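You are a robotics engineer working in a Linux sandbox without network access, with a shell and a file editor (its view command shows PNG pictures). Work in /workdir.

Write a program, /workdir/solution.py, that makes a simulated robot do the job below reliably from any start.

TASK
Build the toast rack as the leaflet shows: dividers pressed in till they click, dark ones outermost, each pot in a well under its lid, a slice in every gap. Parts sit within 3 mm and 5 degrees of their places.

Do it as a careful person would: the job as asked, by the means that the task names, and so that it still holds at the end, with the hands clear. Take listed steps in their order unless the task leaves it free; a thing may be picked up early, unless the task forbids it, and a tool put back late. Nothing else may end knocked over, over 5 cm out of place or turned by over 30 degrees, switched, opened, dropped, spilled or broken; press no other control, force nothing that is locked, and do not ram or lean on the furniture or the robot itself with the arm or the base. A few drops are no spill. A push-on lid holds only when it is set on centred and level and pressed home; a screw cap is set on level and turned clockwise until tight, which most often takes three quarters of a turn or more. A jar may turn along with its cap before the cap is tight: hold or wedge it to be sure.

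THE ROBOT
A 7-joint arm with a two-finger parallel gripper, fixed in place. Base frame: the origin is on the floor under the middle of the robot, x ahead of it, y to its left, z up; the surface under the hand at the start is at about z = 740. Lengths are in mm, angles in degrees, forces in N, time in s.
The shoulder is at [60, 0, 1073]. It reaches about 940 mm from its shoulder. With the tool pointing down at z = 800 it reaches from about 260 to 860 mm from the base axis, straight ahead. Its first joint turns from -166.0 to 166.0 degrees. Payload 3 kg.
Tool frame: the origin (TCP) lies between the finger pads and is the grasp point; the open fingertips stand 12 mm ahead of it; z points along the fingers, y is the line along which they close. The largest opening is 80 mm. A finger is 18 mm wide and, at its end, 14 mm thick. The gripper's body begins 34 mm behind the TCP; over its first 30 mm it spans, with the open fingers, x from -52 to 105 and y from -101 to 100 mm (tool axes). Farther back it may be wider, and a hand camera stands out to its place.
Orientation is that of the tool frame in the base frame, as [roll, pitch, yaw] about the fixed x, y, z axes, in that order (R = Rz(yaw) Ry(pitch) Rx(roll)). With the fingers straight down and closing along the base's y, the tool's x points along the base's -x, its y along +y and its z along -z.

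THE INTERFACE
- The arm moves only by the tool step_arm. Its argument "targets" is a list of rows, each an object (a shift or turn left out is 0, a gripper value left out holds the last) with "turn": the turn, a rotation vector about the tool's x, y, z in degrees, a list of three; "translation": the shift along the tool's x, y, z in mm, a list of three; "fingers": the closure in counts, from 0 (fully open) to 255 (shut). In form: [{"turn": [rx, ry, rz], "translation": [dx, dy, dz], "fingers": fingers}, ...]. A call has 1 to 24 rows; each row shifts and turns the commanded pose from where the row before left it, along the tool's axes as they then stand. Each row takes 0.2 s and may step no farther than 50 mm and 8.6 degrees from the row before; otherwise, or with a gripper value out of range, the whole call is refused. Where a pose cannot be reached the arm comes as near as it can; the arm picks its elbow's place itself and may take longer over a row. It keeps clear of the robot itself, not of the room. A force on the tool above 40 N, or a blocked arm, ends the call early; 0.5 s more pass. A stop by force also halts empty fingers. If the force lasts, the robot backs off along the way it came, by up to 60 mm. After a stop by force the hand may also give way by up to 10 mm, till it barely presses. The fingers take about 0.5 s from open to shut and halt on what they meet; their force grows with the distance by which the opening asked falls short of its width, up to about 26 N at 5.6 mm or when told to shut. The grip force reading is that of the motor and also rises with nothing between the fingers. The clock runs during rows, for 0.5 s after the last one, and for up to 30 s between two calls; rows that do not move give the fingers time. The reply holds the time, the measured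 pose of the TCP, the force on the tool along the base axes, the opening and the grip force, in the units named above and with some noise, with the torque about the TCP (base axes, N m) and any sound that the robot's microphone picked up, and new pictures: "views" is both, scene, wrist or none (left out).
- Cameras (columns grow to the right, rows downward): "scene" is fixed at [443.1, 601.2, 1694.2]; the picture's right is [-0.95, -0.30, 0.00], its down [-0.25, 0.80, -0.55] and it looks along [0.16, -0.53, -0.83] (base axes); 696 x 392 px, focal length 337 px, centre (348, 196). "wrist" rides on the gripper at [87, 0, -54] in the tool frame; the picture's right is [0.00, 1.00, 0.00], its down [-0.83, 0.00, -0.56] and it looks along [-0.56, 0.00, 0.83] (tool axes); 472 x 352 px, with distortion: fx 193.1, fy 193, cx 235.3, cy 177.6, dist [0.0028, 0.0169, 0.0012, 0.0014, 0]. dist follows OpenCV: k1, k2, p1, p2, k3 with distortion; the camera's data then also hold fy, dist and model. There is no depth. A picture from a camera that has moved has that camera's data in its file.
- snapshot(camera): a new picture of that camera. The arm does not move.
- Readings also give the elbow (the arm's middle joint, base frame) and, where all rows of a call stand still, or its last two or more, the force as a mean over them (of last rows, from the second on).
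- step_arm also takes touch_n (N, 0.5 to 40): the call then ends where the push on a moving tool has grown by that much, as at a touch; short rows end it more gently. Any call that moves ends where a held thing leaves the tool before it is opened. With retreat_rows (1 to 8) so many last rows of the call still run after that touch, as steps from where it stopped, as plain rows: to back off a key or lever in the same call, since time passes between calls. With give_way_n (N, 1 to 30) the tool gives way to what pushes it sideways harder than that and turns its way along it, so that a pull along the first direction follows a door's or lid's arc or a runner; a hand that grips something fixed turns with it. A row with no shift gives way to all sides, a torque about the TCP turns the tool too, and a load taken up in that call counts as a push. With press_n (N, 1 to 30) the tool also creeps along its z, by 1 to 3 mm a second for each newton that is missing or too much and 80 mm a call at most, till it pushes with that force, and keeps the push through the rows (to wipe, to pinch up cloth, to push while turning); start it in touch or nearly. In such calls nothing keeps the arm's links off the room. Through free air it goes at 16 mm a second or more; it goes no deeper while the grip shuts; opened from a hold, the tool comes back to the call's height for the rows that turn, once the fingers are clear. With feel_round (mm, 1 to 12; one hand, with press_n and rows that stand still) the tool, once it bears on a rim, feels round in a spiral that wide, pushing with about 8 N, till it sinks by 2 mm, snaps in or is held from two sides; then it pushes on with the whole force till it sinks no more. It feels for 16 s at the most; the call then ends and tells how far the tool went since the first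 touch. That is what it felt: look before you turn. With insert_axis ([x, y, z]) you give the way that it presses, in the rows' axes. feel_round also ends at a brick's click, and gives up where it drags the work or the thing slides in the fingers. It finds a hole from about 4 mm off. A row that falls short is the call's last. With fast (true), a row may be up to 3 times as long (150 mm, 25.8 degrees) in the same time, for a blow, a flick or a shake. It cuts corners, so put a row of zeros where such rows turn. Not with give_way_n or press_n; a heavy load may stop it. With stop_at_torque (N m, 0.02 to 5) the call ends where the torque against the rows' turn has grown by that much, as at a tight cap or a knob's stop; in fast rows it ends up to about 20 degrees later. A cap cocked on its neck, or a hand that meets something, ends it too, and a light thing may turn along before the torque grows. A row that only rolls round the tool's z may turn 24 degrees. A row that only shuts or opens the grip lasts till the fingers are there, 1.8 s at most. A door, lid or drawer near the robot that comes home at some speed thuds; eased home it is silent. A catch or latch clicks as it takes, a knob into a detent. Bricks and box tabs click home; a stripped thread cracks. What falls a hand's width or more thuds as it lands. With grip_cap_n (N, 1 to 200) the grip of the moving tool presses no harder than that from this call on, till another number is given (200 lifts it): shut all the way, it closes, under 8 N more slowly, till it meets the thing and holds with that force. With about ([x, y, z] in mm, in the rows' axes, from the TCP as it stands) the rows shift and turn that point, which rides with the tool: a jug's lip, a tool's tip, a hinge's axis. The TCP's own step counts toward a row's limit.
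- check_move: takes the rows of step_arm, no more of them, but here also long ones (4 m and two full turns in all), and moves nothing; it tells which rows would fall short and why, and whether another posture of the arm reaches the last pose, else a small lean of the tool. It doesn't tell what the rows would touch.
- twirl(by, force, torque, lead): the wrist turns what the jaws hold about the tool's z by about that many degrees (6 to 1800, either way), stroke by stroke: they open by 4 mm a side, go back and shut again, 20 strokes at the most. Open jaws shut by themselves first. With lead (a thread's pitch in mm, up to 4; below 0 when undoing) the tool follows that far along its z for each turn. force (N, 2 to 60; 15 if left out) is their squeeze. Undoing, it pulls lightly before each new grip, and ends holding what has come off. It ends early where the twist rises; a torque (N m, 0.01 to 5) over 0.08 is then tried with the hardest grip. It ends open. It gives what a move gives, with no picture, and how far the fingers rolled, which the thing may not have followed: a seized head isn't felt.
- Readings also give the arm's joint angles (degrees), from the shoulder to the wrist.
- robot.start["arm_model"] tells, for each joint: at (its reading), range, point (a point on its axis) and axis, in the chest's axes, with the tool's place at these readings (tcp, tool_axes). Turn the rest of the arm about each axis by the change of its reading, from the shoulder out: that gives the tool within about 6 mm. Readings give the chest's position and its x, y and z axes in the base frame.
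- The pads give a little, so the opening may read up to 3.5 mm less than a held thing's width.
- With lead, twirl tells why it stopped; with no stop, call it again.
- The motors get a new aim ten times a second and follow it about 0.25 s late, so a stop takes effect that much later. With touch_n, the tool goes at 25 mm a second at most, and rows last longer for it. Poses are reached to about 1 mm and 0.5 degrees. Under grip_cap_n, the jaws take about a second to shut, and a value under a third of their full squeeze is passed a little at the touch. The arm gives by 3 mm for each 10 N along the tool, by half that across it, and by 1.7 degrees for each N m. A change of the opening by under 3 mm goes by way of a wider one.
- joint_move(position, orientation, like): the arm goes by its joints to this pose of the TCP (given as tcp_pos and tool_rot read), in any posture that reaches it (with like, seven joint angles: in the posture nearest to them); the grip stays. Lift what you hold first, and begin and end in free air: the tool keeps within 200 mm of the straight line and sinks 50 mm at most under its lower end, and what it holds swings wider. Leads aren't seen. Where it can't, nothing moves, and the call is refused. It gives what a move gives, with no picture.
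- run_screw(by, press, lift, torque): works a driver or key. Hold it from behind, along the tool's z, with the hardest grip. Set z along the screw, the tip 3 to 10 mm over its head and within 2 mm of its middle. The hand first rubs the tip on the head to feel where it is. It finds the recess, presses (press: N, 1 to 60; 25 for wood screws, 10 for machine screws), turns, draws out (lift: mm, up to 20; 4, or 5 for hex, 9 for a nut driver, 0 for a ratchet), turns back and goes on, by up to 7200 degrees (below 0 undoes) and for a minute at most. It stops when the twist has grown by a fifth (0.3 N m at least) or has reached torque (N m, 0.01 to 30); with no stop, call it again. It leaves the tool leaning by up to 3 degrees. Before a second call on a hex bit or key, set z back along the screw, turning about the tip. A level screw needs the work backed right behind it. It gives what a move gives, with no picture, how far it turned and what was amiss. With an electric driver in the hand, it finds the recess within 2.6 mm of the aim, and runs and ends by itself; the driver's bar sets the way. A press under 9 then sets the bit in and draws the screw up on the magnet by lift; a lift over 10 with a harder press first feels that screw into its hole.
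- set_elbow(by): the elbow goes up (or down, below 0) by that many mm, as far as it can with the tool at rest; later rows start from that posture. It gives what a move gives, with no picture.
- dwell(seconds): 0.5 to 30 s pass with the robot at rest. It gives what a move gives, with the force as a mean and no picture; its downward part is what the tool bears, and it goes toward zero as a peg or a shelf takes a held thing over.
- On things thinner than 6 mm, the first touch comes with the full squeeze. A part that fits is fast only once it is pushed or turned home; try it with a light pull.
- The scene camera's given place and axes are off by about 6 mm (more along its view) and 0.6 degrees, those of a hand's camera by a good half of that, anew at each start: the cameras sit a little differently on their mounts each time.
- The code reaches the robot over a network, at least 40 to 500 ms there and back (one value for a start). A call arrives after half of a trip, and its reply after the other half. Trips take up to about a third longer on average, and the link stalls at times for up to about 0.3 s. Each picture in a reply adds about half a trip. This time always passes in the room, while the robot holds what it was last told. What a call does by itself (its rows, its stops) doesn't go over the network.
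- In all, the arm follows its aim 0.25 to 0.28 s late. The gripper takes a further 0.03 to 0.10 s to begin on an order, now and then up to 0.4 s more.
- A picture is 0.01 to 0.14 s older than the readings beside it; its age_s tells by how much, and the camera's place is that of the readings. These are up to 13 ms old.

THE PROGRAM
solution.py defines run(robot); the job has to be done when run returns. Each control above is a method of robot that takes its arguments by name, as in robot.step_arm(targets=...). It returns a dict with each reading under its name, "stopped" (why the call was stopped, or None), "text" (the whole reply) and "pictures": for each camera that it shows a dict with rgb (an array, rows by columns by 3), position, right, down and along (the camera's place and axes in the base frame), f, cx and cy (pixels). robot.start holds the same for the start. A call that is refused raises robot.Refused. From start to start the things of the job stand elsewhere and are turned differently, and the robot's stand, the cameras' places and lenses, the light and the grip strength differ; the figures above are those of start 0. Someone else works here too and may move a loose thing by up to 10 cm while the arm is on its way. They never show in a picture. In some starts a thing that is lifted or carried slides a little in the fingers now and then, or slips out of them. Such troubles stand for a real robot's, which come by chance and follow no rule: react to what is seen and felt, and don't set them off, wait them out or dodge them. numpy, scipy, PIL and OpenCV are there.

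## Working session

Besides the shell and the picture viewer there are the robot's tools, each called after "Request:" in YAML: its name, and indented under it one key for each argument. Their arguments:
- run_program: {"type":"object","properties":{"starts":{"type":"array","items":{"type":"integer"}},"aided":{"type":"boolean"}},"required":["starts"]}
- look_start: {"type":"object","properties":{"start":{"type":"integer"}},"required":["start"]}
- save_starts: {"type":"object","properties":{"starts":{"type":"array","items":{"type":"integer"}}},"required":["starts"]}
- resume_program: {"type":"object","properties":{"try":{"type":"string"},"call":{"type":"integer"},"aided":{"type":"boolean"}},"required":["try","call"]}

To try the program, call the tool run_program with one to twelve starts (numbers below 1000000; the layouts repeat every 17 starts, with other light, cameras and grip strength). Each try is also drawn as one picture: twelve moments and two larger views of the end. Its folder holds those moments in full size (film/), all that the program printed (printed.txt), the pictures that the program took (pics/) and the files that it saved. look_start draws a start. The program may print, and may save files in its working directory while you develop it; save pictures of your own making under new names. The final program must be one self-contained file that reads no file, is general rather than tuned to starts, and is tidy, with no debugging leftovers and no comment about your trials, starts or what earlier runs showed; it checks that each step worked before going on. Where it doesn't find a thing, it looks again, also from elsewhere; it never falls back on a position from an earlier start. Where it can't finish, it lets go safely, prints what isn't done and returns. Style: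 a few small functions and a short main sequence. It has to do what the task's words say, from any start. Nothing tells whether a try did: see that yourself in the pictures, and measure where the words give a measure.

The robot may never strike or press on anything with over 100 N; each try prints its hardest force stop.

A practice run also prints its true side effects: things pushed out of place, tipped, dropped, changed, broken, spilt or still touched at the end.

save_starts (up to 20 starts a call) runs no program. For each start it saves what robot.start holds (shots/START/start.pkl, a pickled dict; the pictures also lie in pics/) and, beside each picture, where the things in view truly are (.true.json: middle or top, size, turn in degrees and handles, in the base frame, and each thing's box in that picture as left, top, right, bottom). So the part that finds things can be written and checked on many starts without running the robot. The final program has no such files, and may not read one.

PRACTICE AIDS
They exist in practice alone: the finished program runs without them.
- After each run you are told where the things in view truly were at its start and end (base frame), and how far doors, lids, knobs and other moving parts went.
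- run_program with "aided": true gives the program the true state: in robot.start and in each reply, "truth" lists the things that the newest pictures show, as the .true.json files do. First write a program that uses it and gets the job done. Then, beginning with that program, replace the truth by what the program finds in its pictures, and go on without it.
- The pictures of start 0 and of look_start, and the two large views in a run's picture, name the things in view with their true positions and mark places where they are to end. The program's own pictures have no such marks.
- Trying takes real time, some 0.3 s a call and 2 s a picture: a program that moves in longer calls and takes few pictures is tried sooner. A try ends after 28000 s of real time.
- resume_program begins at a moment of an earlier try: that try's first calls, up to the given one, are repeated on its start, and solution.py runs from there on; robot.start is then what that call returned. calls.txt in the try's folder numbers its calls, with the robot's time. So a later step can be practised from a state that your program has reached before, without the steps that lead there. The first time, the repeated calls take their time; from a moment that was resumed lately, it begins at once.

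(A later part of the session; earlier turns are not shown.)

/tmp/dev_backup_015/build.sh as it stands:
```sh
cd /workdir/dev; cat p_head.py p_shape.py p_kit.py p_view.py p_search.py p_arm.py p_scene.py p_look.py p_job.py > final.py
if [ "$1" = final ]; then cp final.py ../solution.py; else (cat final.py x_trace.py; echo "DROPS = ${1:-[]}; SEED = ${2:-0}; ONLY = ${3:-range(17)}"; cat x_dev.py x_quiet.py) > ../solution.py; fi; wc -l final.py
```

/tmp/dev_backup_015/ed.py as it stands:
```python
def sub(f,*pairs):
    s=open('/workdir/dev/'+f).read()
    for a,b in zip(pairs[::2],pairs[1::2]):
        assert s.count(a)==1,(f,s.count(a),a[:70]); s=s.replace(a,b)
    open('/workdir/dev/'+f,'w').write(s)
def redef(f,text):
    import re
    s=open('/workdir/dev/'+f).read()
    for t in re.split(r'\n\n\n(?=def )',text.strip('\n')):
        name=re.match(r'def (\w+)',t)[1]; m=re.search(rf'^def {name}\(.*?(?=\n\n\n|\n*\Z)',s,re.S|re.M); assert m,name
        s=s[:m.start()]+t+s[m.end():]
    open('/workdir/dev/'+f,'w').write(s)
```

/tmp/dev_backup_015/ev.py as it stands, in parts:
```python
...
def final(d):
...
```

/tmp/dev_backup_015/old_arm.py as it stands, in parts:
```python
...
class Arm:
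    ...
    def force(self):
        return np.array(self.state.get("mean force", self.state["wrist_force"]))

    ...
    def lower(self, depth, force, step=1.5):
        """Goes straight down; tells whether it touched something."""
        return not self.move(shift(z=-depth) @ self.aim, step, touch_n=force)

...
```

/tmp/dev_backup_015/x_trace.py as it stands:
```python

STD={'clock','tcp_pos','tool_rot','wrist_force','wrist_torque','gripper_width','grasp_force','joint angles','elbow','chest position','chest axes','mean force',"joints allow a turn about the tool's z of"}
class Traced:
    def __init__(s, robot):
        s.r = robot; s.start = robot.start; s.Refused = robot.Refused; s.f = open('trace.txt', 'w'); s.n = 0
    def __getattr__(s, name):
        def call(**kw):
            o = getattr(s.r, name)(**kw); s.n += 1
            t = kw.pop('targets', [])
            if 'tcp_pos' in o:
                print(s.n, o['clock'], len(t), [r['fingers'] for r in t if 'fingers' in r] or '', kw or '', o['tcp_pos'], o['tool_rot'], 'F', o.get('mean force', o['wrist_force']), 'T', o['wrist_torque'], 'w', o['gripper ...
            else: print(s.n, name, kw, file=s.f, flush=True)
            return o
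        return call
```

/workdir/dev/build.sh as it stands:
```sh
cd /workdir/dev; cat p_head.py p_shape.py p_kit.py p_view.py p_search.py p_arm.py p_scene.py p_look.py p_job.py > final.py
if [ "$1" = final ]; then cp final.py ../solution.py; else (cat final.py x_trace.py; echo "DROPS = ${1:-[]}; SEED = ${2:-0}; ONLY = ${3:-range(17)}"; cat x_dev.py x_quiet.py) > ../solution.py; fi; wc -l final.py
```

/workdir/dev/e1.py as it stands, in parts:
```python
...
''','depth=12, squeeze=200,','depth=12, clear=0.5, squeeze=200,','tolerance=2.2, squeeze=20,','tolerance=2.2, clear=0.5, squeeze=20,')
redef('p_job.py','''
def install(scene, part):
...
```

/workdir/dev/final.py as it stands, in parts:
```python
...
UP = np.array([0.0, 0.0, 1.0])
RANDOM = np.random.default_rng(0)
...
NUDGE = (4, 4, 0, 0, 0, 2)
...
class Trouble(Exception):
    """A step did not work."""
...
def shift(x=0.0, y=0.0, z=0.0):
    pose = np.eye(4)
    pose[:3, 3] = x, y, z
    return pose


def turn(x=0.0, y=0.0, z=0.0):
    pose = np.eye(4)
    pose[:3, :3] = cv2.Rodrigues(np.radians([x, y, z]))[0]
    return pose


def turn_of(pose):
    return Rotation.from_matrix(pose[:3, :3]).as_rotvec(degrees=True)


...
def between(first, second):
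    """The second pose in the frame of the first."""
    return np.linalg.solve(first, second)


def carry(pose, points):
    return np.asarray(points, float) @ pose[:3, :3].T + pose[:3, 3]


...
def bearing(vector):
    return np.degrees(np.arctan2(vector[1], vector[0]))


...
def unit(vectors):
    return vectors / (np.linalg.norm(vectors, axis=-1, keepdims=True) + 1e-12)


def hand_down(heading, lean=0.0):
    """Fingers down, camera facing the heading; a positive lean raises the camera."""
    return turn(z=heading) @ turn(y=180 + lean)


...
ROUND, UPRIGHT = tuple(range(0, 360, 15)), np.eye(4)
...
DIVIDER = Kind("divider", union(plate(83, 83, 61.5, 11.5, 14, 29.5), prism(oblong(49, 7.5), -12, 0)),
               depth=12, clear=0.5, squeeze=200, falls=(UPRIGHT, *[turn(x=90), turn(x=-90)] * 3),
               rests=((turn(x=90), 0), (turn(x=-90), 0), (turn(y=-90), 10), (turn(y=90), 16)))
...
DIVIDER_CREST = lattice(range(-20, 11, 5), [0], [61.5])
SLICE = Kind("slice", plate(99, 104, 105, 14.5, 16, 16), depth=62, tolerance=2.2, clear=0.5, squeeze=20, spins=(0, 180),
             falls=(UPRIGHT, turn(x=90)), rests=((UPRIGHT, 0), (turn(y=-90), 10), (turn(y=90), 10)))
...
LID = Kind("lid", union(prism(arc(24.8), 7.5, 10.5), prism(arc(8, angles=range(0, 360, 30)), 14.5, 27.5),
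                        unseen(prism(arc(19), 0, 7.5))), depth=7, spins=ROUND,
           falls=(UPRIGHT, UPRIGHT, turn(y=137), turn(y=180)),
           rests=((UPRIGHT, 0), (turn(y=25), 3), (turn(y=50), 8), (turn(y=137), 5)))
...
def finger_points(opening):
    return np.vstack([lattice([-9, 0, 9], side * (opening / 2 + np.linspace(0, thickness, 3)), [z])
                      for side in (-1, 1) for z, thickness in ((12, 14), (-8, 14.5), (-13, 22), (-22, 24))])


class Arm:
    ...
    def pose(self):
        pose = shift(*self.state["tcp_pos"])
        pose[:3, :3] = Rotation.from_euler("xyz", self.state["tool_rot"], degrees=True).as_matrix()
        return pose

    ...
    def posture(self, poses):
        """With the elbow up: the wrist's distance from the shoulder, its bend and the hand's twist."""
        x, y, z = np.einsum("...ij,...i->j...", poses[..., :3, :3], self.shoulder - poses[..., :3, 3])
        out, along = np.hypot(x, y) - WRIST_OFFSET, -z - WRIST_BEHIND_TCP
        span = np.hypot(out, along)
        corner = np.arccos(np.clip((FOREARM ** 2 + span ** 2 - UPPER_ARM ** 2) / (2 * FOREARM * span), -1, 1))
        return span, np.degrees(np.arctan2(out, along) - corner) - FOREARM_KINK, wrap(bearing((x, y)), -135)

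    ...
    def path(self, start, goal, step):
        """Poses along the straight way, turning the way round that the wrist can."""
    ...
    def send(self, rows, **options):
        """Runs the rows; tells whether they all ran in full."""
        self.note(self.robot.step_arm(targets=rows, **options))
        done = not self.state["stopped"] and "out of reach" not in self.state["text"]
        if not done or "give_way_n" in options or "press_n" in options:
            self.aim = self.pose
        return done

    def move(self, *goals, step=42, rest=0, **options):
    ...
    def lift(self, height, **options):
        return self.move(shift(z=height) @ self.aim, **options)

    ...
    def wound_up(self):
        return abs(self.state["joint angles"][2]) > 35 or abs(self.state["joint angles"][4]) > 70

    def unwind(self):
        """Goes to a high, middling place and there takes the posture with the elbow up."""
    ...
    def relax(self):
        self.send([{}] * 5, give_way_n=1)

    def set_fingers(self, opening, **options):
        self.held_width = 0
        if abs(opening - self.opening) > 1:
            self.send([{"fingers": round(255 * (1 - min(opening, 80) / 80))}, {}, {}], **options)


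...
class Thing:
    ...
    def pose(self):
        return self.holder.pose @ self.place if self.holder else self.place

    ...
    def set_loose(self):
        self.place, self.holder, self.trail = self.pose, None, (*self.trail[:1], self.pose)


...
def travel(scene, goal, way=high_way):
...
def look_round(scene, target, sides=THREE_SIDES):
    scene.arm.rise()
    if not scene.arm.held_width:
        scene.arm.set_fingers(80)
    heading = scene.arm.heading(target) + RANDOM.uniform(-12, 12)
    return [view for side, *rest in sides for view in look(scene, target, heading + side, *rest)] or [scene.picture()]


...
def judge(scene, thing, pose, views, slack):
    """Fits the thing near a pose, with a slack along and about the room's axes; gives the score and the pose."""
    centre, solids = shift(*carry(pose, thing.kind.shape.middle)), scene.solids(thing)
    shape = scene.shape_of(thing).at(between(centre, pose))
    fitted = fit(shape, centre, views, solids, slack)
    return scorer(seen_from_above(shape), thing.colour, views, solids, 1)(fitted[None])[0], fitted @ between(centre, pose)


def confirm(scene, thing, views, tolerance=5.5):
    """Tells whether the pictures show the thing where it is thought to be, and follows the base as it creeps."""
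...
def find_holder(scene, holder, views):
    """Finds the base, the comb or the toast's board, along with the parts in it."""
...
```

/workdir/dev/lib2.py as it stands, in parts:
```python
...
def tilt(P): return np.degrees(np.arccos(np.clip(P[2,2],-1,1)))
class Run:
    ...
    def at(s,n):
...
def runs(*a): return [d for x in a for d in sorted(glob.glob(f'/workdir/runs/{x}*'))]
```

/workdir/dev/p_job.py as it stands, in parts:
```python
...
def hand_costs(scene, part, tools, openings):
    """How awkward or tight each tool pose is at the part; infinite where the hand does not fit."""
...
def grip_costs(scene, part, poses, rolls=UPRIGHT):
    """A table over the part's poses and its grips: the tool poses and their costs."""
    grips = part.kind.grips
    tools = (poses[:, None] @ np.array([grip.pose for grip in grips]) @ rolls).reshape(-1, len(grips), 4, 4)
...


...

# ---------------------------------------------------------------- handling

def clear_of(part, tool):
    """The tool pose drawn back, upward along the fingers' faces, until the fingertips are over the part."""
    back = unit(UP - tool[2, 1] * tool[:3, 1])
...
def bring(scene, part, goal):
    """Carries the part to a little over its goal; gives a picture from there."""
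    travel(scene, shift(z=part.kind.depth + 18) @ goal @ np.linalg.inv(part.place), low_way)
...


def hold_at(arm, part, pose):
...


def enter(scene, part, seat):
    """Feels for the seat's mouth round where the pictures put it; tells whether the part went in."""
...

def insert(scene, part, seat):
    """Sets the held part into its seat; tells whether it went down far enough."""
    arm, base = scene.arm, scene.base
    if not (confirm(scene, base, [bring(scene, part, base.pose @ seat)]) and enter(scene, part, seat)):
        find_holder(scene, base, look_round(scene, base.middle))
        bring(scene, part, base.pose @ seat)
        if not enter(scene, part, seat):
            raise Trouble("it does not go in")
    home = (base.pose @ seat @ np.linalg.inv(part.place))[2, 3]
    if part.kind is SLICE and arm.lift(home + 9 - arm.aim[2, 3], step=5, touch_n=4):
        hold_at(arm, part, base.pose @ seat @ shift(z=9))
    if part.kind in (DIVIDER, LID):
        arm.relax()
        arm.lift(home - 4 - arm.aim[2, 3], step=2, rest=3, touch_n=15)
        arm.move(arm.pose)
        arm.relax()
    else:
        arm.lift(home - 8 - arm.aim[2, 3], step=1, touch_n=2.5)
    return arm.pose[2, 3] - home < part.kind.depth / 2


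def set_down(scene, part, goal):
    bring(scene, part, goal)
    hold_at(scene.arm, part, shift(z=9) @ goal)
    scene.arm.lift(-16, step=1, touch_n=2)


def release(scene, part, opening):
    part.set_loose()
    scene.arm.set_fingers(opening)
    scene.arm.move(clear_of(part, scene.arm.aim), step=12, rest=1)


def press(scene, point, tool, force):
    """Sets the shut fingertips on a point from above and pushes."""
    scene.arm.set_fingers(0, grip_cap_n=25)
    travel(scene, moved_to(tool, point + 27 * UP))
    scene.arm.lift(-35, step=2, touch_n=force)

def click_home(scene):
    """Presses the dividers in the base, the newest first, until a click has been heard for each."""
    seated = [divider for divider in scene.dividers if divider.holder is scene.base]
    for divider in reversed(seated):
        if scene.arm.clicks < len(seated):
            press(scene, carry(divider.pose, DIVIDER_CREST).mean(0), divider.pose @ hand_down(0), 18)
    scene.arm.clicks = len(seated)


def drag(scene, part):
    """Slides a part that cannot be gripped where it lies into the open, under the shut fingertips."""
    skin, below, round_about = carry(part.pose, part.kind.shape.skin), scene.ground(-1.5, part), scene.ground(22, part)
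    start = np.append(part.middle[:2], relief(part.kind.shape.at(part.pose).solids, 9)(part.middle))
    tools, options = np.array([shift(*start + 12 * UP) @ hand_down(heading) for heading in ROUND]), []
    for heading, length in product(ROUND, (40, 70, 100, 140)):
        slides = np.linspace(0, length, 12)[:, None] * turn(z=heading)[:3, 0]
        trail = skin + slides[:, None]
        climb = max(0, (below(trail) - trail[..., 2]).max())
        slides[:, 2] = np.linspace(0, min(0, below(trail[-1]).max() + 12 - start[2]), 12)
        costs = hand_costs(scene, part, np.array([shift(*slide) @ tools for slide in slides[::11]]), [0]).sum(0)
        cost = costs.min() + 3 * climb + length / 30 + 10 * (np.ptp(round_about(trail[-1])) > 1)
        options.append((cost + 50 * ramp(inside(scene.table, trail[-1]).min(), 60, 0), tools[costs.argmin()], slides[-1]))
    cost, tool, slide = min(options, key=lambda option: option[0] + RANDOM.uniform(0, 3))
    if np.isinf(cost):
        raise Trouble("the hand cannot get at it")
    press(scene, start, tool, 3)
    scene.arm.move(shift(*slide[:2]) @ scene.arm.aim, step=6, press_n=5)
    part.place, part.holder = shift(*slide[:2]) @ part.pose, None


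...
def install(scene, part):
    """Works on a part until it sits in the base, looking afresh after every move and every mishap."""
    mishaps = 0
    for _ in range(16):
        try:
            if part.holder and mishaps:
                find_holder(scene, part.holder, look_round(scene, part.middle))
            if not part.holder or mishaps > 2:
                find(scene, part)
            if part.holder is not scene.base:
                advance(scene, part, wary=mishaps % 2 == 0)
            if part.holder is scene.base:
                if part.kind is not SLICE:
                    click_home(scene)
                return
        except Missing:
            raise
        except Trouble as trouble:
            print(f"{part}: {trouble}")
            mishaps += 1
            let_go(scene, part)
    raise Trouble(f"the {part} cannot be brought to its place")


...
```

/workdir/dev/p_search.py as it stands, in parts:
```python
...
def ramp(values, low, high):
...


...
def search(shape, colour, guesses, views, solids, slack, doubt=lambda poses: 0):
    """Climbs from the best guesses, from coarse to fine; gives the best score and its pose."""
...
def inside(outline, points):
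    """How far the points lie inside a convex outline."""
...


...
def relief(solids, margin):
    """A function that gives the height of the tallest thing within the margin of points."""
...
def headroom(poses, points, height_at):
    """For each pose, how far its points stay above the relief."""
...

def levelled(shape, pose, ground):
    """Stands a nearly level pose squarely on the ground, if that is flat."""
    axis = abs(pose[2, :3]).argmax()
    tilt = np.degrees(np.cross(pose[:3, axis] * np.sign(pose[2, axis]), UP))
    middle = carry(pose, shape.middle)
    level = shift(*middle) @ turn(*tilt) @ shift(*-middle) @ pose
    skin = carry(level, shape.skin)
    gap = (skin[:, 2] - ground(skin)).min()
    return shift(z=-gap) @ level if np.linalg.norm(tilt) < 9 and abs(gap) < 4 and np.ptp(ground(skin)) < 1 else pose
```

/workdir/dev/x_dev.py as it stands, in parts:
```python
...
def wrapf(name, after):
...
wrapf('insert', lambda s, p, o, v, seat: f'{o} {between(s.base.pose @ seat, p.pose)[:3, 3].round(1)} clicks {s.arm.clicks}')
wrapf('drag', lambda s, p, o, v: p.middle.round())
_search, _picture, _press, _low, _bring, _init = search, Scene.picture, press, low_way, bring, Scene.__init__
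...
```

View /workdir/pics/b.png

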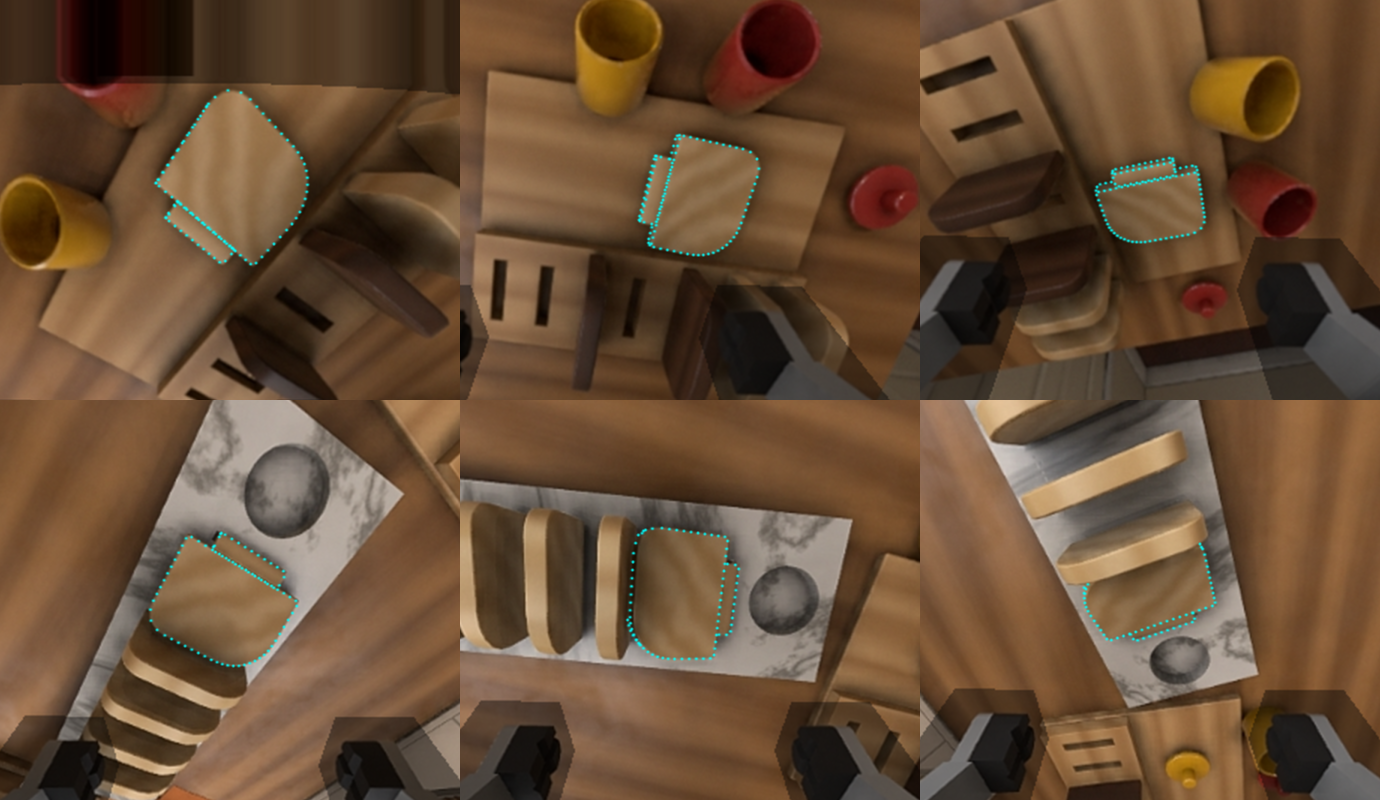

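```bash
cd /workdir/runs && grep -B1 "press_n" 016_start36/trace.txt 016_start39/trace.txt -h | grep -v "^--" | sed "s/ J .*//; s/ w .*0\.. / /; s/{'touch_n': 3}/T3/" | cut -c1-170 | sed -n '1,4p;15,34p'; grep -h "slipped\|left the\|40 N\|force" 016_start36/trace.txt | sed "s/ J .*//" | cut -c1-260 | head; grep -l press_n */trace.txt
```

```text
139 287.3 18  T3 [573.6, 48.9, 805.9] [180.0, 0.0, -164.9] F [0.8, 0.7, 0.0] T [0.01, 0.04, 0.02] ['stopped in row 8: the force on the tool changed by as much as was aske
140 290.2 12  {'press_n': 5} [555.3, 115.6, 790.5] [-179.9, 0.1, -164.9] F [-1.0, 0.1, -0.2] T [0.0, -0.02, 0.0] 
151 322.1 18  T3 [572.8, 49.3, 805.6] [-179.8, -0.2, -165.1] F [-0.9, -0.7, -0.1] T [0.0, 0.01, 0.02] ['stopped in row 8: the force on the tool changed by as much as was 
152 325.1 12  {'press_n': 5} [523.8, 97.4, 791.6] [-179.3, -0.1, -165.0] F [1.3, 0.1, 3.2] T [-0.21, -0.03, 0.05] 
223 550.9 18  T3 [572.6, 49.8, 805.0] [179.8, -0.1, -165.2] F [0.0, 0.1, 0.9] T [0.0, 0.02, -0.01] 22.6 ['stopped in row 8: the force on the tool changed by as much as wa
224 553.9 12  {'press_n': 5} [572.0, 119.6, 790.1] [179.8, -0.1, -165.2] F [-0.7, 0.4, -1.1] T [-0.02, 0.0, 0.02] 22.3 
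235 590.2 18  T3 [574.5, 49.8, 793.9] [-179.8, 0.1, -165.0] F [1.0, 0.0, -1.4] T [0.01, 0.0, -0.05] ['stopped in row 14: the force on the tool changed by as much as was a
236 592.2 7  {'press_n': 5} [564.7, 87.4, 793.0] [-179.5, 0.2, -165.1] F [1.5, -2.3, 4.8] T [-0.28, -0.09, 0.01] 
247 626.5 18  T3 [572.6, 51.1, 790.6] [-180.0, 0.3, -89.9] F [-0.7, -0.7, 0.8] T [0.01, -0.01, 0.0] 18.5 ['stopped in row 9: the force on the tool changed by as much as w
248 628.4 7  {'press_n': 5} [553.0, 85.9, 790.3] [-180.0, 0.2, -89.9] F [1.1, -2.9, 6.2] T [-0.12, 0.01, 0.0] 18.9 
260 665.7 18  T3 [564.1, 68.3, 790.3] [179.9, -0.1, -105.1] F [-0.2, -0.4, 1.2] T [-0.02, -0.01, 0.01] ['stopped in row 8: the force on the tool changed by as much as was
261 666.7 7  {'press_n': 5} [568.1, 73.5, 790.3] [179.9, -0.1, -105.1] F [0.2, 0.0, -0.2] T [0.02, 0.03, 0.01] ['stops so far: 1, the hardest at 40 N', 'stopped in row 3:
272 702.1 18  T3 [564.9, 69.7, 790.3] [-179.9, 0.1, -105.0] F [0.1, 0.1, 0.2] T [-0.01, 0.0, -0.02] ['stops so far: 1, the hardest at 40 N', 'stopped in row 9: the force 
273 704.0 7  {'press_n': 5} [545.5, 104.0, 790.4] [-179.9, 0.0, -105.1] F [-0.1, -1.4, 5.5] T [-0.02, 0.1, 0.0] ['stops so far: 1, the hardest at 40 N']
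284 741.0 18  T3 [549.4, 97.5, 794.2] [179.9, 0.2, -164.9] F [-1.5, -0.2, -0.2] T [-0.01, 0.01, 0.0] ['stops so far: 1, the hardest at 40 N', 'stopped in row 6: the force
285 742.9 7  {'press_n': 5} [539.8, 135.4, 790.4] [-179.9, 0.1, -165.0] F [-0.5, -2.3, 5.1] T [-0.08, 0.03, -0.02] ['stops so far: 1, the hardest at 40 N']
296 777.8 18  T3 [547.5, 112.6, 790.2] [179.9, -0.1, -165.0] F [0.0, -0.1, -0.2] T [-0.03, 0.01, 0.0] ['stops so far: 1, the hardest at 40 N', 'stopped in row 8: the forc
297 779.7 7  {'press_n': 5} [575.4, 141.0, 790.2] [180.0, -0.1, -165.0] F [-2.5, -1.6, 4.8] T [-0.06, -0.08, -0.02] ['stops so far: 1, the hardest at 40 N']
308 814.8 18  T3 [556.9, 120.5, 790.3] [180.0, -0.1, -165.3] F [-1.7, 1.2, 2.3] T [0.01, -0.01, -0.04] ['stops so far: 1, the hardest at 40 N', 'stopped in row 9: the for
309 815.8 7  {'press_n': 5} [562.5, 119.2, 790.4] [180.0, -0.1, -165.3] F [-0.2, 0.0, 0.1] T [0.01, -0.01, 0.0] ['stops so far: 2, the hardest at 40 N', 'stopped in row 3
167 403.6 18  T3 [600.1, 188.0, 774.3] [-179.9, 0.1, -150.1] F [0.1, 0.7, -0.3] T [0.02, 0.0, 0.0] 16.2 ['stopped in row 11: the force on the tool changed by as much as w
168 409.0 24  {'press_n': 5} [465.7, 222.8, 764.1] [-179.8, 0.2, -150.1] F [0.3, -0.2, 0.8] T [0.0, -0.02, -0.05] 16.1 
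91 199.8 8  {'touch_n': 15} [583.3, -28.4, 815.5] [-180.0, -0.4, -170.5] F [-4.1, 0.1, 1.6] T [0.09, -0.18, -0.02] w 11.6 40.7 ['heard: snap', 'stopped in row 6: the force on the tool changed by as much as was aske']
112 230.6 10  {'touch_n': 15} [577.9, 7.1, 816.8] [180.0, 0.0, -170.5] F [-0.2, 0.0, 1.2] T [0.04, 0.02, 0.0] w 11.5 40.7 ['heard: snap', 'stopped in row 8: the force on the tool changed by as much as was aske']
128 253.8 24   [572.1, 41.4, 847.1] [179.9, 0.0, -171.1] F [-0.5, 0.2, 0.0] T [0.0, -0.01, 0.0] w 0.0 28.5 ['stopped in row 24: the held thing left the tool; the commanded pose is']
139 287.3 18  {'touch_n': 3} [573.6, 48.9, 805.9] [180.0, 0.0, -164.9] F [0.8, 0.7, 0.0] T [0.01, 0.04, 0.02] w 0.1 0.1 ['stopped in row 8: the force on the tool changed by as much as was aske']
151 322.1 18  {'touch_n': 3} [572.8, 49.3, 805.6] [-179.8, -0.2, -165.1] F [-0.9, -0.7, -0.1] T [0.0, 0.01, 0.02] w 0.0 0.0 ['stopped in row 8: the force on the tool changed by as much as was aske']
163 359.8 18  {'touch_n': 3} [573.1, 47.6, 806.0] [179.5, -0.1, -165.0] F [0.2, -0.7, -0.3] T [-0.02, 0.03, -0.01] w 0.1 0.1 ['stopped in row 7: the force on the tool changed by as much as was aske']
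175 396.9 18  {'touch_n': 3} [573.4, 48.6, 806.1] [179.8, 0.1, -165.0] F [0.2, -0.3, -0.4] T [-0.02, 0.03, 0.01] w 0.1 0.0 ['stopped in row 8: the force on the tool changed by as much as was aske']
187 435.0 18  {'touch_n': 3} [572.8, 48.7, 805.4] [-179.9, -0.2, -165.1] F [0.0, 0.1, 1.0] T [-0.02, 0.03, 0.0] w 0.0 18.8 ['stopped in row 8: the force on the tool changed by as much as was aske']
199 473.9 18  {'touch_n': 3} [572.7, 49.3, 805.4] [-179.7, 0.1, -165.0] F [0.3, 0.1, 0.6] T [0.0, 0.0, -0.03] w 0.2 0.1 ['stopped in row 8: the force on the tool changed by as much as was aske']
211 511.6 18  {'touch_n': 3} [572.4, 50.0, 805.4] [179.8, -0.3, -165.0] F [-0.4, 0.2, 0.0] T [0.0, -0.01, 0.0] w 0.0 0.1 ['stopped in row 8: the force on the tool changed by as much as was aske']
014_start6/trace.txt
015_start27/trace.txt
016_start36/trace.txt
016_start39/trace.txt
```

```bash
cd /workdir/runs && grep -h "^261 \|^309 " 016_start36/trace.txt | cut -c100-420; sed -n '261,262p' 016_start36/calls.txt | cut -c1-300; echo; grep -n "" 016_start25/trace.txt | sed "s/ J .*//; s/ T \[[^]]*\]//" | awk '$2>690 && $2<752' | cut -c1-190 | sed -n '1,12p;40,80p'
```

```text
0.03, 0.01] w 0.1 0.0 ['stops so far: 1, the hardest at 40 N', 'stopped in row 3: the force on the tool passed its limit at 40 N (the '] J [-4.4, 25.6, 11.0, 133.2, -12.7, 22.3, -57.6]
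 -0.01, 0.0] w 0.2 0.0 ['stops so far: 2, the hardest at 40 N', 'stopped in row 3: the force on the tool passed its limit at 40 N (the '] J [-3.6, 26.4, 14.8, 132.4, -16.9, 22.9, 10.6]
261 666.7 s step_arm
262 668.3 s step_arm

380:380 692.3 0  {'position': [559.2915829750232, -205.78887954941933, 1080.0], 'orientation': [180, 0, np.float64(157.61022768792566)], 'like': [np.float64(-22.389772312074317), 5, 0, 110, 
381:381 696.1 16   [591.2, -655.6, 888.6] [179.9, 40.0, -175.0] F [-0.3, -0.4, -0.3] w 22.7 0.0 
383:383 698.2 7  {'touch_n': 4} [592.0, -655.0, 856.0] [179.9, 40.0, -175.0] F [-0.3, 0.5, 0.6] w 22.7 0.1 
384:384 699.9 3 [255] {'grip_cap_n': 20} [591.9, -654.9, 855.9] [179.9, 40.0, -175.1] F [0.02, -0.02, -0.04] w 15.7 20.6 
385:385 705.5 24   [461.4, -461.5, 885.9] [-179.8, 39.9, 128.7] F [0.5, 0.5, 0.0] w 15.7 21.6 
386:386 711.0 19   [533.5, -215.6, 950.7] [-179.5, 39.8, 99.4] F [0.1, -0.6, 0.2] w 15.7 21.0 
388:388 714.9 15   [521.2, -177.7, 998.9] [-179.8, -5.0, 82.3] F [-0.42, 0.05, -0.48] w 15.7 21.0 
390:390 718.8 15   [536.9, -231.3, 1000.9] [-179.9, -20.3, 147.2] F [0.01, 0.04, -0.4] w 15.7 21.2 
392:392 722.8 16   [481.9, -238.8, 999.1] [179.9, -5.1, -147.8] F [0.08, 0.09, -0.54] w 15.7 21.1 
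394:394 731.2 24   [578.7, -411.2, 898.5] [178.9, 27.6, 129.5] F [-0.2, 0.4, 0.1] w 15.7 21.3 
395:395 735.8 20   [534.9, -214.7, 949.9] [-179.7, 39.9, 99.1] F [0.7, 0.3, 0.4] w 15.7 21.1 
397:397 737.2 2   [534.6, -215.8, 936.5] [-179.1, 39.6, 99.4] F [-0.4, 0.8, -0.3] w 15.7 21.1 
```

```bash
cd /workdir/runs && sed -n '397,412p' 016_start25/trace.txt | sed "s/ J .*//; s/ T \[[^]]*\]//" | cut -c1-170; grep "#15[0-9] " 016_start25/out.txt | sed 's/  */ /g' | cut -c1-130; echo; grep -h "judge white base" 016*/out.txt | awk '{print $6}' | sort -n | awk '{a[NR]=$1} END{print NR; for(i=1;i<=22;i++) printf "%s ",a[i]; print ""}'; grep -B3 -h "find_holder white base" 016*/out.txt | grep "judge white" | sed 's/  */ /g'; grep "#7[1-7] " 016_start18/out.txt | sed 's/  */ /g' | cut -c1-130;  awk '$2>424 && $2<440' 016_start18/trace.txt | sed "s/ J .*//; s/ T \[[^]]*\]//" | cut -c1-170
```

```text
397 737.2 2   [534.6, -215.8, 936.5] [-179.1, 39.6, 99.4] F [-0.4, 0.8, -0.3] w 15.7 21.1 
398 738.0 1   [534.6, -215.7, 936.5] [-179.1, 39.6, 99.4] F [0.7, 0.6, -0.6] w 15.7 21.2 ['out of reach, approached as far as the arm can: row 1 (row 1: joint 3,']
399 738.9 1   [533.4, -215.6, 937.9] [-179.4, 39.1, 99.2] F [-0.5, 0.5, -0.4] w 15.7 21.5 
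400 739.7 1   [533.5, -215.6, 937.9] [-179.4, 39.1, 99.2] F [-0.4, -0.6, 0.2] w 15.7 21.0 ['out of reach, approached as far as the arm can: row 1 (row 1: joint 3,']
401 740.5 1   [533.5, -215.6, 937.9] [-179.4, 39.1, 99.2] F [-0.3, 0.1, -0.6] w 15.7 20.6 
402 741.4 1   [533.5, -215.6, 937.9] [-179.4, 39.1, 99.2] F [-0.1, -0.2, -0.4] w 15.7 20.9 
403 742.2 1   [533.5, -215.6, 937.9] [-179.4, 39.1, 99.2] F [-0.2, 0.4, -0.7] w 15.7 21.0 ['out of reach, approached as far as the arm can: row 1 (row 1: joint 3,']
404 744.8 9  {'touch_n': 12} [534.0, -215.9, 931.6] [-178.9, 38.9, 100.0] F [0.33, -0.21, -0.13] w 15.7 21.4 
405 745.6 11  {'touch_n': 4} [534.0, -215.9, 931.6] [-178.9, 38.9, 100.0] F [0.6, 0.0, 0.0] w 15.7 21.1 ['out of reach, approached as far as the arm can: row 1 (row 1: jo
406 748.6 24  {'touch_n': 2.5} [533.9, -217.2, 923.2] [-178.4, 38.6, 100.4] F [0.6, 0.1, -0.9] w 15.7 21.2 ['out of reach, approached as far as the arm can: row 12 (row 1
407 750.0 3 [182]  [533.9, -217.2, 923.2] [-178.4, 38.6, 100.4] F [-0.07, -0.09, 0.03] w 22.3 0.1 
408 751.4 4   [535.1, -217.3, 956.7] [-178.3, 38.6, 100.4] F [-0.6, 0.0, 0.4] w 22.3 0.0 
409 snapshot {'camera': 'wrist'}
410 753.1 3 [0]  [535.1, -217.3, 956.6] [-178.4, 38.6, 100.4] F [0.0, -0.07, 0.08] w 79.5 0.0 
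411 754.7 4   [552.1, -225.4, 1079.6] [-178.3, 38.4, 100.5] F [0.9, 0.6, 0.1] w 79.5 0.1 
412 759.5 0  {'position': [551.1117496753316, -224.6200421584551, 1080.0], 'orientation': [180, 0, np.float64(155.43168867473275)], 'like': [np.float64(-24.56831132526723
 696 #150 judge toast slice 0.43 moved [-1.3 -0.6 0. ] err [-1.5 -0.3 0.5] tilt 0/90 
 711 #152 check_hold toast slice err [-0.2 0.1 0.3] tilt 0/89 slid [0. 0. 0.] w 15.7 
 711 #153 judge white base -0.45 moved [0. 0. 0.] err [ 0. -0.7 0. ] tilt 0/0 
 723 #154 find_holder white base 0.59 [ 515. -217. 766.] -81.2 3s
 736 #155 check_hold toast slice err [0. 0.6 0.5] tilt 0/89 slid [0. 0. 0.] w 15.7 
 745 #156 enter toast slice True [-1. -1.1 61.7] 
 749 #151 insert toast slice False [-0.3 -2.1 53.4] clicks 7 3s
 751 #157 judge white base -0.43 moved [0. 0. 0.] err [ 0. -0.5 0. ] tilt 0/0 
 771 #159 spot toast slice 0.65 err [1. 0.2 0.5] tilt 0/90 6s
 771 #158 examine toast slice 1.00 err [ 0.5 0.1 -0.2] tilt 0/90 [ 530. -211. 818.] views [87, 88, 89] 6s

217
-0.45 -0.43 -0.26 -0.25 -0.23 -0.22 -0.20 -0.18 -0.00 0.01 0.03 0.06 0.09 0.10 0.10 0.14 0.15 0.16 0.17 0.17 0.19 0.19 
 404 #73 judge white base -0.00 moved [-1. -0.2 0. ] err [-0.5 0.1 0. ] tilt 0/0 
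 647 #143 judge white base 0.06 moved [-0.1 0.5 0. ] err [-0. -0.1 0. ] tilt 0/0 
 711 #153 judge white base -0.45 moved [0. 0. 0.] err [ 0. -0.7 0. ] tilt 0/0 
 398 #70 judge white base -0.18 moved [-0.4 -0. 0. ] err [-0.2 0.2 0. ] tilt 0/0 
 489 #83 judge white base -0.25 moved [0.6 0. 0. ] err [ 0.4 -0.2 0. ] tilt 0/0 
 675 #143 judge white base 0.10 moved [-0.1 -0. 0. ] err [-0.2 -0.1 0. ] tilt 0/0 
 731 #117 judge white base -0.20 moved [ 0.7 -0. 0. ] err [-0. 0.4 0. ] tilt 0/0 
 404 #72 check_hold jam pot err [1.4 0.1 0.5] tilt 0/0 slid [0. 0. 0.] w 47.3 
 404 #73 judge white base -0.00 moved [-1. -0.2 0. ] err [-0.5 0.1 0. ] tilt 0/0 
 419 #74 find_holder white base 0.83 [ 504. -259. 766.] -71.9 4s
 430 #75 check_hold jam pot err [-0. -0.5 -0.2] tilt 0/0 slid [0. 0. 0.] w 47.3 
 434 #76 enter jam pot True [-1.4 -0.5 10.1] 
 435 #71 insert jam pot False [-0.8 -0.6 9.5] clicks 7 5s
 438 #77 judge white base 0.27 moved [-0.3 0.1 0. ] err [-0.4 0.2 0. ] tilt 0/0 
219 428.5 24   [649.4, -215.8, 859.7] [180.0, 9.9, -161.9] F [-0.3, 1.1, 0.1] w 47.3 25.2 
220 429.5 2   [647.6, -214.6, 829.5] [179.9, 9.9, -161.8] F [0.7, 0.4, 0.0] w 47.3 25.5 
222 430.8 2   [647.9, -214.7, 814.2] [179.9, 9.8, -161.9] F [-0.5, 0.5, -0.7] w 47.3 25.5 
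223 431.6 1   [647.7, -211.9, 813.0] [180.0, 9.8, -161.8] F [-0.2, -0.5, -0.6] w 47.3 25.3 
224 434.1 9  {'touch_n': 12} [648.6, -211.1, 806.8] [179.9, 9.8, -161.9] F [-0.52, 0.07, -0.28] w 47.3 25.2 
225 435.4 18  {'touch_n': 2.5} [648.0, -211.2, 806.2] [179.9, 9.8, -161.8] F [0.1, -0.1, -0.3] w 47.3 25.1 ['stopped in row 3: the force on the tool changed by as much as
226 436.8 3 [38]  [647.9, -211.2, 806.1] [179.9, 9.8, -161.8] F [-0.09, -0.02, -0.22] w 68.4 0.0 
227 438.3 4   [648.2, -211.6, 841.6] [179.9, 9.8, -161.9] F [1.2, -0.9, -0.2] w 68.4 0.1 
229 439.8 3   [648.0, -211.4, 898.7] [179.9, 9.8, -161.9] F [-0.6, -0.5, 0.2] w 68.4 0.1 
```

```bash
cd /workdir/dev && python3 - <<'EOF'
from lib2 import *
r=Run('016_start38'); sc,p,V=r.at(149); spins=np.array([turn(z=z) for z in (0,180)])
T,a=grip_costs(sc,p,p.pose@spins); G,b=grip_costs(sc,p,sc.base.pose@p.seat@spins)
for i,g in enumerate(p.kind.grips):
    if np.isfinite(a[:,i].min()) and g.pose[0,3]==0 and 180-tilt(g.pose)<35: print(g.pose[:3,3],round(180-tilt(g.pose)),a[:,i].round(1),b[:,i].round(1),np.round(sc.arm.posture(G[:,i])).T.tolist())
import re
for d in runs('016'):
    r=Run(d)
    for m in re.finditer(r'#(\d+) judge white base (\S+)',open(d+'/out.txt').read()):
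        if float(m[2])<.2:
            sc,p,V=r.at(int(m[1]))
            if any(q.holder is sc.arm for q in sc.parts): print(r.name,m[1],m[2],sorted([round(float(judge(sc,q,q.pose,V,NUDGE)[0]),2) for q in sc.parts if q.holder is sc.base])[-3:])
EOF
```

```text
016_start18 73 -0.00 [0.0, 0.64, 0.77]
016_start25 143 0.06 [0.45, 0.51, 1.01]
016_start25 153 -0.45 [0.33, 0.34, 0.4]
016_start34 70 -0.18 [0.0, 0.56, 0.79]
016_start34 83 -0.25 [0.0, 0.51, 0.96]
016_start38 92 0.16 [0.15, 0.4, 1.09]
016_start38 143 0.10 [0.36, 0.54, 1.0]
016_start39 117 -0.20 [0.0, 0.3, 0.89]
```

```bash
cd /workdir/dev && cat > /tmp/e.py <<'EOF'
import sys,re; sys.path.insert(0,'/workdir/dev')
from ed import *
redef('p_search.py','''
def levelled(shape, pose, ground):
    """Stands a nearly level pose squarely on the ground, if that is flat."""
    level = squared(shape, pose)
    skin = carry(level, shape.skin)
    gap, tilt = (skin[:, 2] - ground(skin)).min(), np.linalg.norm(turn_of(between(pose, level)))
    return shift(z=-gap) @ level if tilt < 9 and abs(gap) < 4 and np.ptp(ground(skin)) < 1 else pose
''')
sub('p_search.py','def levelled(','''def squared(shape, pose):
    """The pose turned about the shape's middle until its steepest axis is plumb."""
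    axis, middle = pose[:3, abs(pose[2, :3]).argmax()], carry(pose, shape.middle)
    tilt = unit(np.cross(axis * np.sign(axis[2]), UP)) * bearing((abs(axis[2]), np.hypot(*axis[:2])))
    return shift(*middle) @ turn(*tilt) @ shift(*-middle) @ pose


def levelled(''')
redef('p_job.py','''
def insert(scene, part, seat):
    """Sets the held part into its seat; tells whether it went down far enough."""
    arm, base = scene.arm, scene.base
    view = bring(scene, part, base.pose @ seat)
    landmarks = [base] + [other for other in scene.parts if other.holder is base]
    if any(confirm(scene, thing, [view]) for thing in landmarks) and enter(scene, part, seat) and lower(scene, part, seat):
        return True
    find_holder(scene, base, look_round(scene, base.middle))
    if arm.wound_up():
        arm.unwind()
    bring(scene, part, base.pose @ seat)
    if not enter(scene, part, seat):
        raise Trouble("it does not go in")
    return lower(scene, part, seat)


def press(scene, tool, force):
    """Brings the shut fingers down to a pose, or until they push with that force."""
    scene.arm.set_fingers(0, grip_cap_n=25)
    travel(scene, shift(z=35) @ tool)
    scene.arm.move(tool, step=2, touch_n=force)


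def drag(scene, part):
    """Slides a part that cannot be gripped where it lies into the open."""
    arm = scene.arm
    cost, tool, slide, dragging = min(((cost + effort + RANDOM.uniform(0, 6), *contact) for cost, slide in slides(scene, part)
                                       for effort, *contact in contacts(scene, part, slide)), key=lambda option: option[0])
    if np.isinf(cost):
        raise Trouble("the hand cannot get at it")
    press(scene, shift(z=-12 * dragging) @ tool, 3)
    if dragging:
        arm.send([{}] * 6, press_n=4)
    arm.move(shift(*slide[:2]) @ arm.aim, step=3, **{"press_n" if dragging else "touch_n": 4})
    part.place, part.holder = shift(*slide) @ part.pose, None
    part.set_loose()
''')
sub('p_job.py','def drag(','def dislodge(','        drag(scene, part)','        dislodge(scene, part)',
'press(scene, carry(divider.pose, DIVIDER_CREST).mean(0), divider.pose @ hand_down(0), 18)','press(scene, divider.pose @ shift(*DIVIDER_CREST.mean(0) - 8 * UP) @ hand_down(0), 18)',
'def insert(','''def lower(scene, part, seat):
    """Takes the part down from the seat's mouth, pressing dividers and lids home; tells whether it got there."""
    arm, goal = scene.arm, scene.base.pose @ seat
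    home = (goal @ np.linalg.inv(part.place))[2, 3]
    if part.kind is SLICE and arm.lift(home + 9 - arm.aim[2, 3], step=5, touch_n=4):
        hold_at(arm, part, goal @ shift(z=9))
    if part.kind in (DIVIDER, LID):
        arm.relax()
        arm.lift(home - 4 - arm.aim[2, 3], step=2, rest=3, touch_n=15)
        arm.move(arm.pose)
        arm.relax()
    else:
        arm.lift(home - 8 - arm.aim[2, 3], step=1, touch_n=2.5)
        if arm.pose[2, 3] - home > 4:
            arm.relax()
            arm.lift(home - 8 - arm.aim[2, 3], step=1, touch_n=5)
    return arm.pose[2, 3] - home < part.kind.depth / 2


def insert(''',
'''

# ---------------------------------------------------------------- handling
''','''

def slides(scene, part):
    """A choice of shifts that may bring a part to where it can be gripped, each with its cost."""
    shape, skin, below = part.kind.shape, part.kind.shape.skin, scene.ground(-1.5, part)
    steps = np.array([length * turn(z=heading)[:3, 0] for heading, length in product(ROUND, (40, 70, 100, 140))])
    tracks = carry(part.pose, skin) + np.linspace(0, steps, 15)[:, :, None]
    climbs = (below(tracks) - tracks[..., 2]).max(2).clip(0)
    ends = np.array([shift(*step) for step in steps]) @ squared(shape, part.pose)
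    steps[:, 2] = -headroom(ends, skin, below)
    ends[:, 2, 3] += steps[:, 2]
    costs = (3 * (climbs.max(0) - climbs[0]) + np.linalg.norm(steps, axis=1) / 30 + 8 * (np.ptp(below(tracks[-1]), axis=1) > 1)
             + grip_costs(scene, part, ends)[1].min(1).clip(max=25) + 50 * ramp(inside(scene.table, tracks[-1]).min(1), 60, 0))
    return [(costs[i], steps[i]) for i in np.argsort(costs + RANDOM.uniform(0, 12, len(costs)))[:10]]


def contacts(scene, part, slide):
    """Ways for the shut fingers to push the part from behind or drag it from above: cost, pose, shift and which."""
    ahead, skin, tips = unit(slide * [1, 1, 0]), carry(part.pose, part.kind.shape.skin), finger_points(0)
    reach, shares = (skin - part.middle) @ ahead, np.linspace(0, 1, 8)
    hands = np.array([hand_down(heading, lean) for heading, lean in product(ROUND, (0, -15, 15, -30, 30))])
    for offset, dragging in (reach.min() - 20, False), (0, True), (reach.max() / 2, True):
        tools, stroke = shift(*part.middle + offset * ahead) @ hands, slide if dragging else slide * [1, 1, 0] + 8 * ahead
        if dragging:
            tools[:, 2, 3] -= headroom(tools, tips, relief(part.kind.shape.at(part.pose).solids, 0))
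        else:
            ground = scene.ground(1.5, part)
            tools[:, 2, 3] += 3 - np.min([headroom(shift(*share * stroke) @ tools, tips, ground) for share in shares], axis=0)
        costs = hand_costs(scene, part, np.array([shift(*share * stroke) @ tools for share in shares]), [0]).max(0)
        costs += 5 if dragging else np.where(tools[:, 2, 3] - 8 < skin[reach < reach.min() + 15, 2].max(), 0, np.inf)
        yield costs.min(), tools[costs.argmin()], stroke, dragging


# ---------------------------------------------------------------- handling
''','for _ in range(16):','for _ in range(24):')
sub('x_dev.py',"wrapf('drag', lambda s, p, o, v: p.middle.round())","wrapf('dislodge', lambda s, p, o, v: f\"to {p.middle.round()} tool {s.arm.pose[:3, 3].round()} F {s.arm.state['wrist_force']} {s.arm.state['stopped']}\")")
sub('x_trace.py','l[:70]','l[:130]')
EOF
python3 /tmp/e.py; python3 - <<'EOF'
from lib2 import *
for nm,n in ('016_start27',29),('016_start36',45),('016_start36',90),('016_start39',55):
    r=Run(nm); sc,p,V=r.at(n); t0=time.time()
    O=sorted([(c+e,c,np.round(st),dr,round(180-tilt(T)),T[:3,3].round()) for c,s in slides(sc,p) for e,T,st,dr in contacts(sc,p,s)],key=lambda o:o[0])
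    print(nm,n,p.middle.round(),'%.1fs'%(time.time()-t0))
    for o in O[:5]: print('   %.1f %.1f'%o[:2],*o[2:])
EOF
```

```text
016_start27 29 [572. 151. 756.] 2.1s
   8.9 3.3 [-20.  35.  -0.] True 0 [561. 171. 774.]
   10.0 3.3 [-10.  39.  -0.] True 15 [572. 151. 775.]
   10.0 3.3 [-10.  39.  -0.] True 15 [567. 172. 775.]
   10.1 3.3 [-20.  35.  -0.] True 15 [572. 151. 775.]
   16.8 11.3 [-28.  28.  -0.] True 0 [555. 168. 774.]
016_start36 45 [573.  48. 780.] 2.2s
   10.2 6.9 [-143.  -38.   -0.] False 15 [635.  65. 783.]
   10.7 6.8 [-143.   38.   -0.] False 0 [634.  32. 802.]
   13.1 6.7 [-121.   70.  -34.] True 0 [573.  48. 803.]
   14.1 6.8 [-135.   36.  -34.] True 0 [573.  48. 803.]
   14.4 6.8 [-135.   36.  -34.] True 15 [550.  55. 797.]
016_start36 90 [574.  50. 772.] 2.2s
   9.1 6.1 [143.  38.  -0.] False 15 [512.  33. 783.]
   9.7 6.7 [-148.    0.   -0.] False 15 [636.  50. 783.]
   10.0 6.9 [-128.  -74.   -0.] False 15 [632.  83. 783.]
   11.2 6.1 [128.  74.  -0.] False 15 [515.  16. 783.]
   12.2 6.1 [121.  70. -26.] True 15 [594.  62. 791.]
016_start39 55 [599. 188. 755.] 2.3s
   15.7 15.3 [-104.   28.   -0.] False 0 [660. 171. 765.]
   17.1 16.8 [-143.   38.   -0.] False 0 [660. 171. 765.]
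   20.6 15.3 [-97.  26.  -9.] True 0 [577. 194. 779.]
   20.6 15.3 [-97.  26.  -9.] True 0 [599. 188. 778.]
   21.3 20.9 [-75.  20.   0.] False 0 [660. 171. 765.]
```

```bash
cd /workdir/dev && cat > ev2.py <<'EOF'
import sys,glob,re,os
exec(open('/workdir/dev/ev.py').read().split('\nfor d in')[0])
AB={'slipped':'SLIP','not where':'!moved','met something':'!met','did not close':'!close','does not go':'!nogo','cannot get':'!noget','not free':'!way','too far':'!slid','posture':'!post'}
for d in sorted(x for a in sys.argv[1].split(',') for x in glob.glob(f'/workdir/runs/{a}*')):
    T=open(d+'/out.txt').read().splitlines(); print('==',os.path.basename(d),T[-1][:32],final(d).split(' x[')[0],open(d+'/trace.txt').read().count('passed its limit'),'stops')
    C={}; cur=None; k=0
    for l in T[:-1]:
        m=re.search(r'#(\d+) (\w+) (\w+) (\w+) (\S+)',l); t=None
        if m:
            n,f,v=m[1],m[2],m[5]
            if f=='examine': t=f"E{n}({v[:4]},t{re.search(r'tilt (.d*[0-9]*)',l)[1]},z{re.search(r'(.[0-9]+). *] views',l)[1].strip()})"
            if f=='plan' and v!='None': t='G'+re.search(r' w (\d+)',l)[1]
            if f=='dislodge': t='D'+('' if l.strip().endswith(('None','s')) and 'None' in l else '*')
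            if f=='insert': t='in' if v=='True' else '!shallow'
            if f=='enter' and v!='True': t='!enter'
            if f=='find_holder' and int(l.split()[0])>100: t='H'+m[4][:4]
        elif 'FORCED' in l: t='DROP'
        elif ' press ' not in l and not l.endswith('forced'): t=next((b for a,b in AB.items() if a in l),l[:80])
        if t:
            C.setdefault(k,[]).append(t)
            if t=='in': C[k].insert(0,m[3][0]+m[4][:3]); k+=1
    for c in C.values():
        if any(x[0] in 'DS!H' for x in c[1:]) or len(c)>5 or c[-1]!='in':
            c=[x for x,y in zip(c,c[1:]+['']) if not (x[0]=='E' and y[:1]=='E' and float(re.search(r'\((.*?),',x)[1])>.5)]; print('  ',' '.join(c)[:int(sys.argv[2]) if len(sys.argv)>2 else 420])
EOF
python3 ev2.py 016_start3; bash build.sh "[(range(7),4)]" 1 "range(7)"
```

```text
== 016_start34 The toast rack is built.  div 5 0.6mm 1d pot 2 1.3mm 0d lid 2 2.2mm 0d toa 6 2.1mm 1d 0 stops
   jpot E63(0.93,t0,z764) G48 Hbase in
   hpot E76(1.13,t0,z764) G48 Hbase in
   jlid E89(1.01,t0,z754) G15 !moved E94(1.07,t0,z754) G15 in
== 016_start36 Not in place: light divider, dar  div 4 12.1mm 70d pot 0 lid 0 toa 0 2 stops
   G11 SLIP E112(1.04,t91,z771) the light divider cannot be brought to its place
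== 016_start37 The toast rack is built.  div 5 1.0mm 1d pot 2 1.4mm 0d lid 2 2.4mm 0d toa 6 2.5mm 1d 0 stops
== 016_start38 The toast rack is built.  div 5 0.6mm 0d pot 2 1.6mm 0d lid 2 1.2mm 0d toa 6 1.6mm 0d 0 stops
   tsli G15 Hbase in
   tsli G15 E155(0.68,t0,z793) G15 in
== 016_start39 The toast rack is built.  div 5 1.5mm 1d pot 2 1.3mm 0d lid 2 1.4mm 0d toa 6 1.6mm 1d 0 stops
   ldiv G11 SLIP E40(0.69,t71,z764) G73 !close E47(0.71,t73,z763) G73 !close E57(0.97,t90,z746) G73 E65(0.73,t90,z782) G11 in
   hpot E110(1.19,t0,z764) G48 Hbase in
   tsli E134(0.97,t0,z754) G15 SLIP E143(1.00,t0,z807) G15 in
1379 final.py
```

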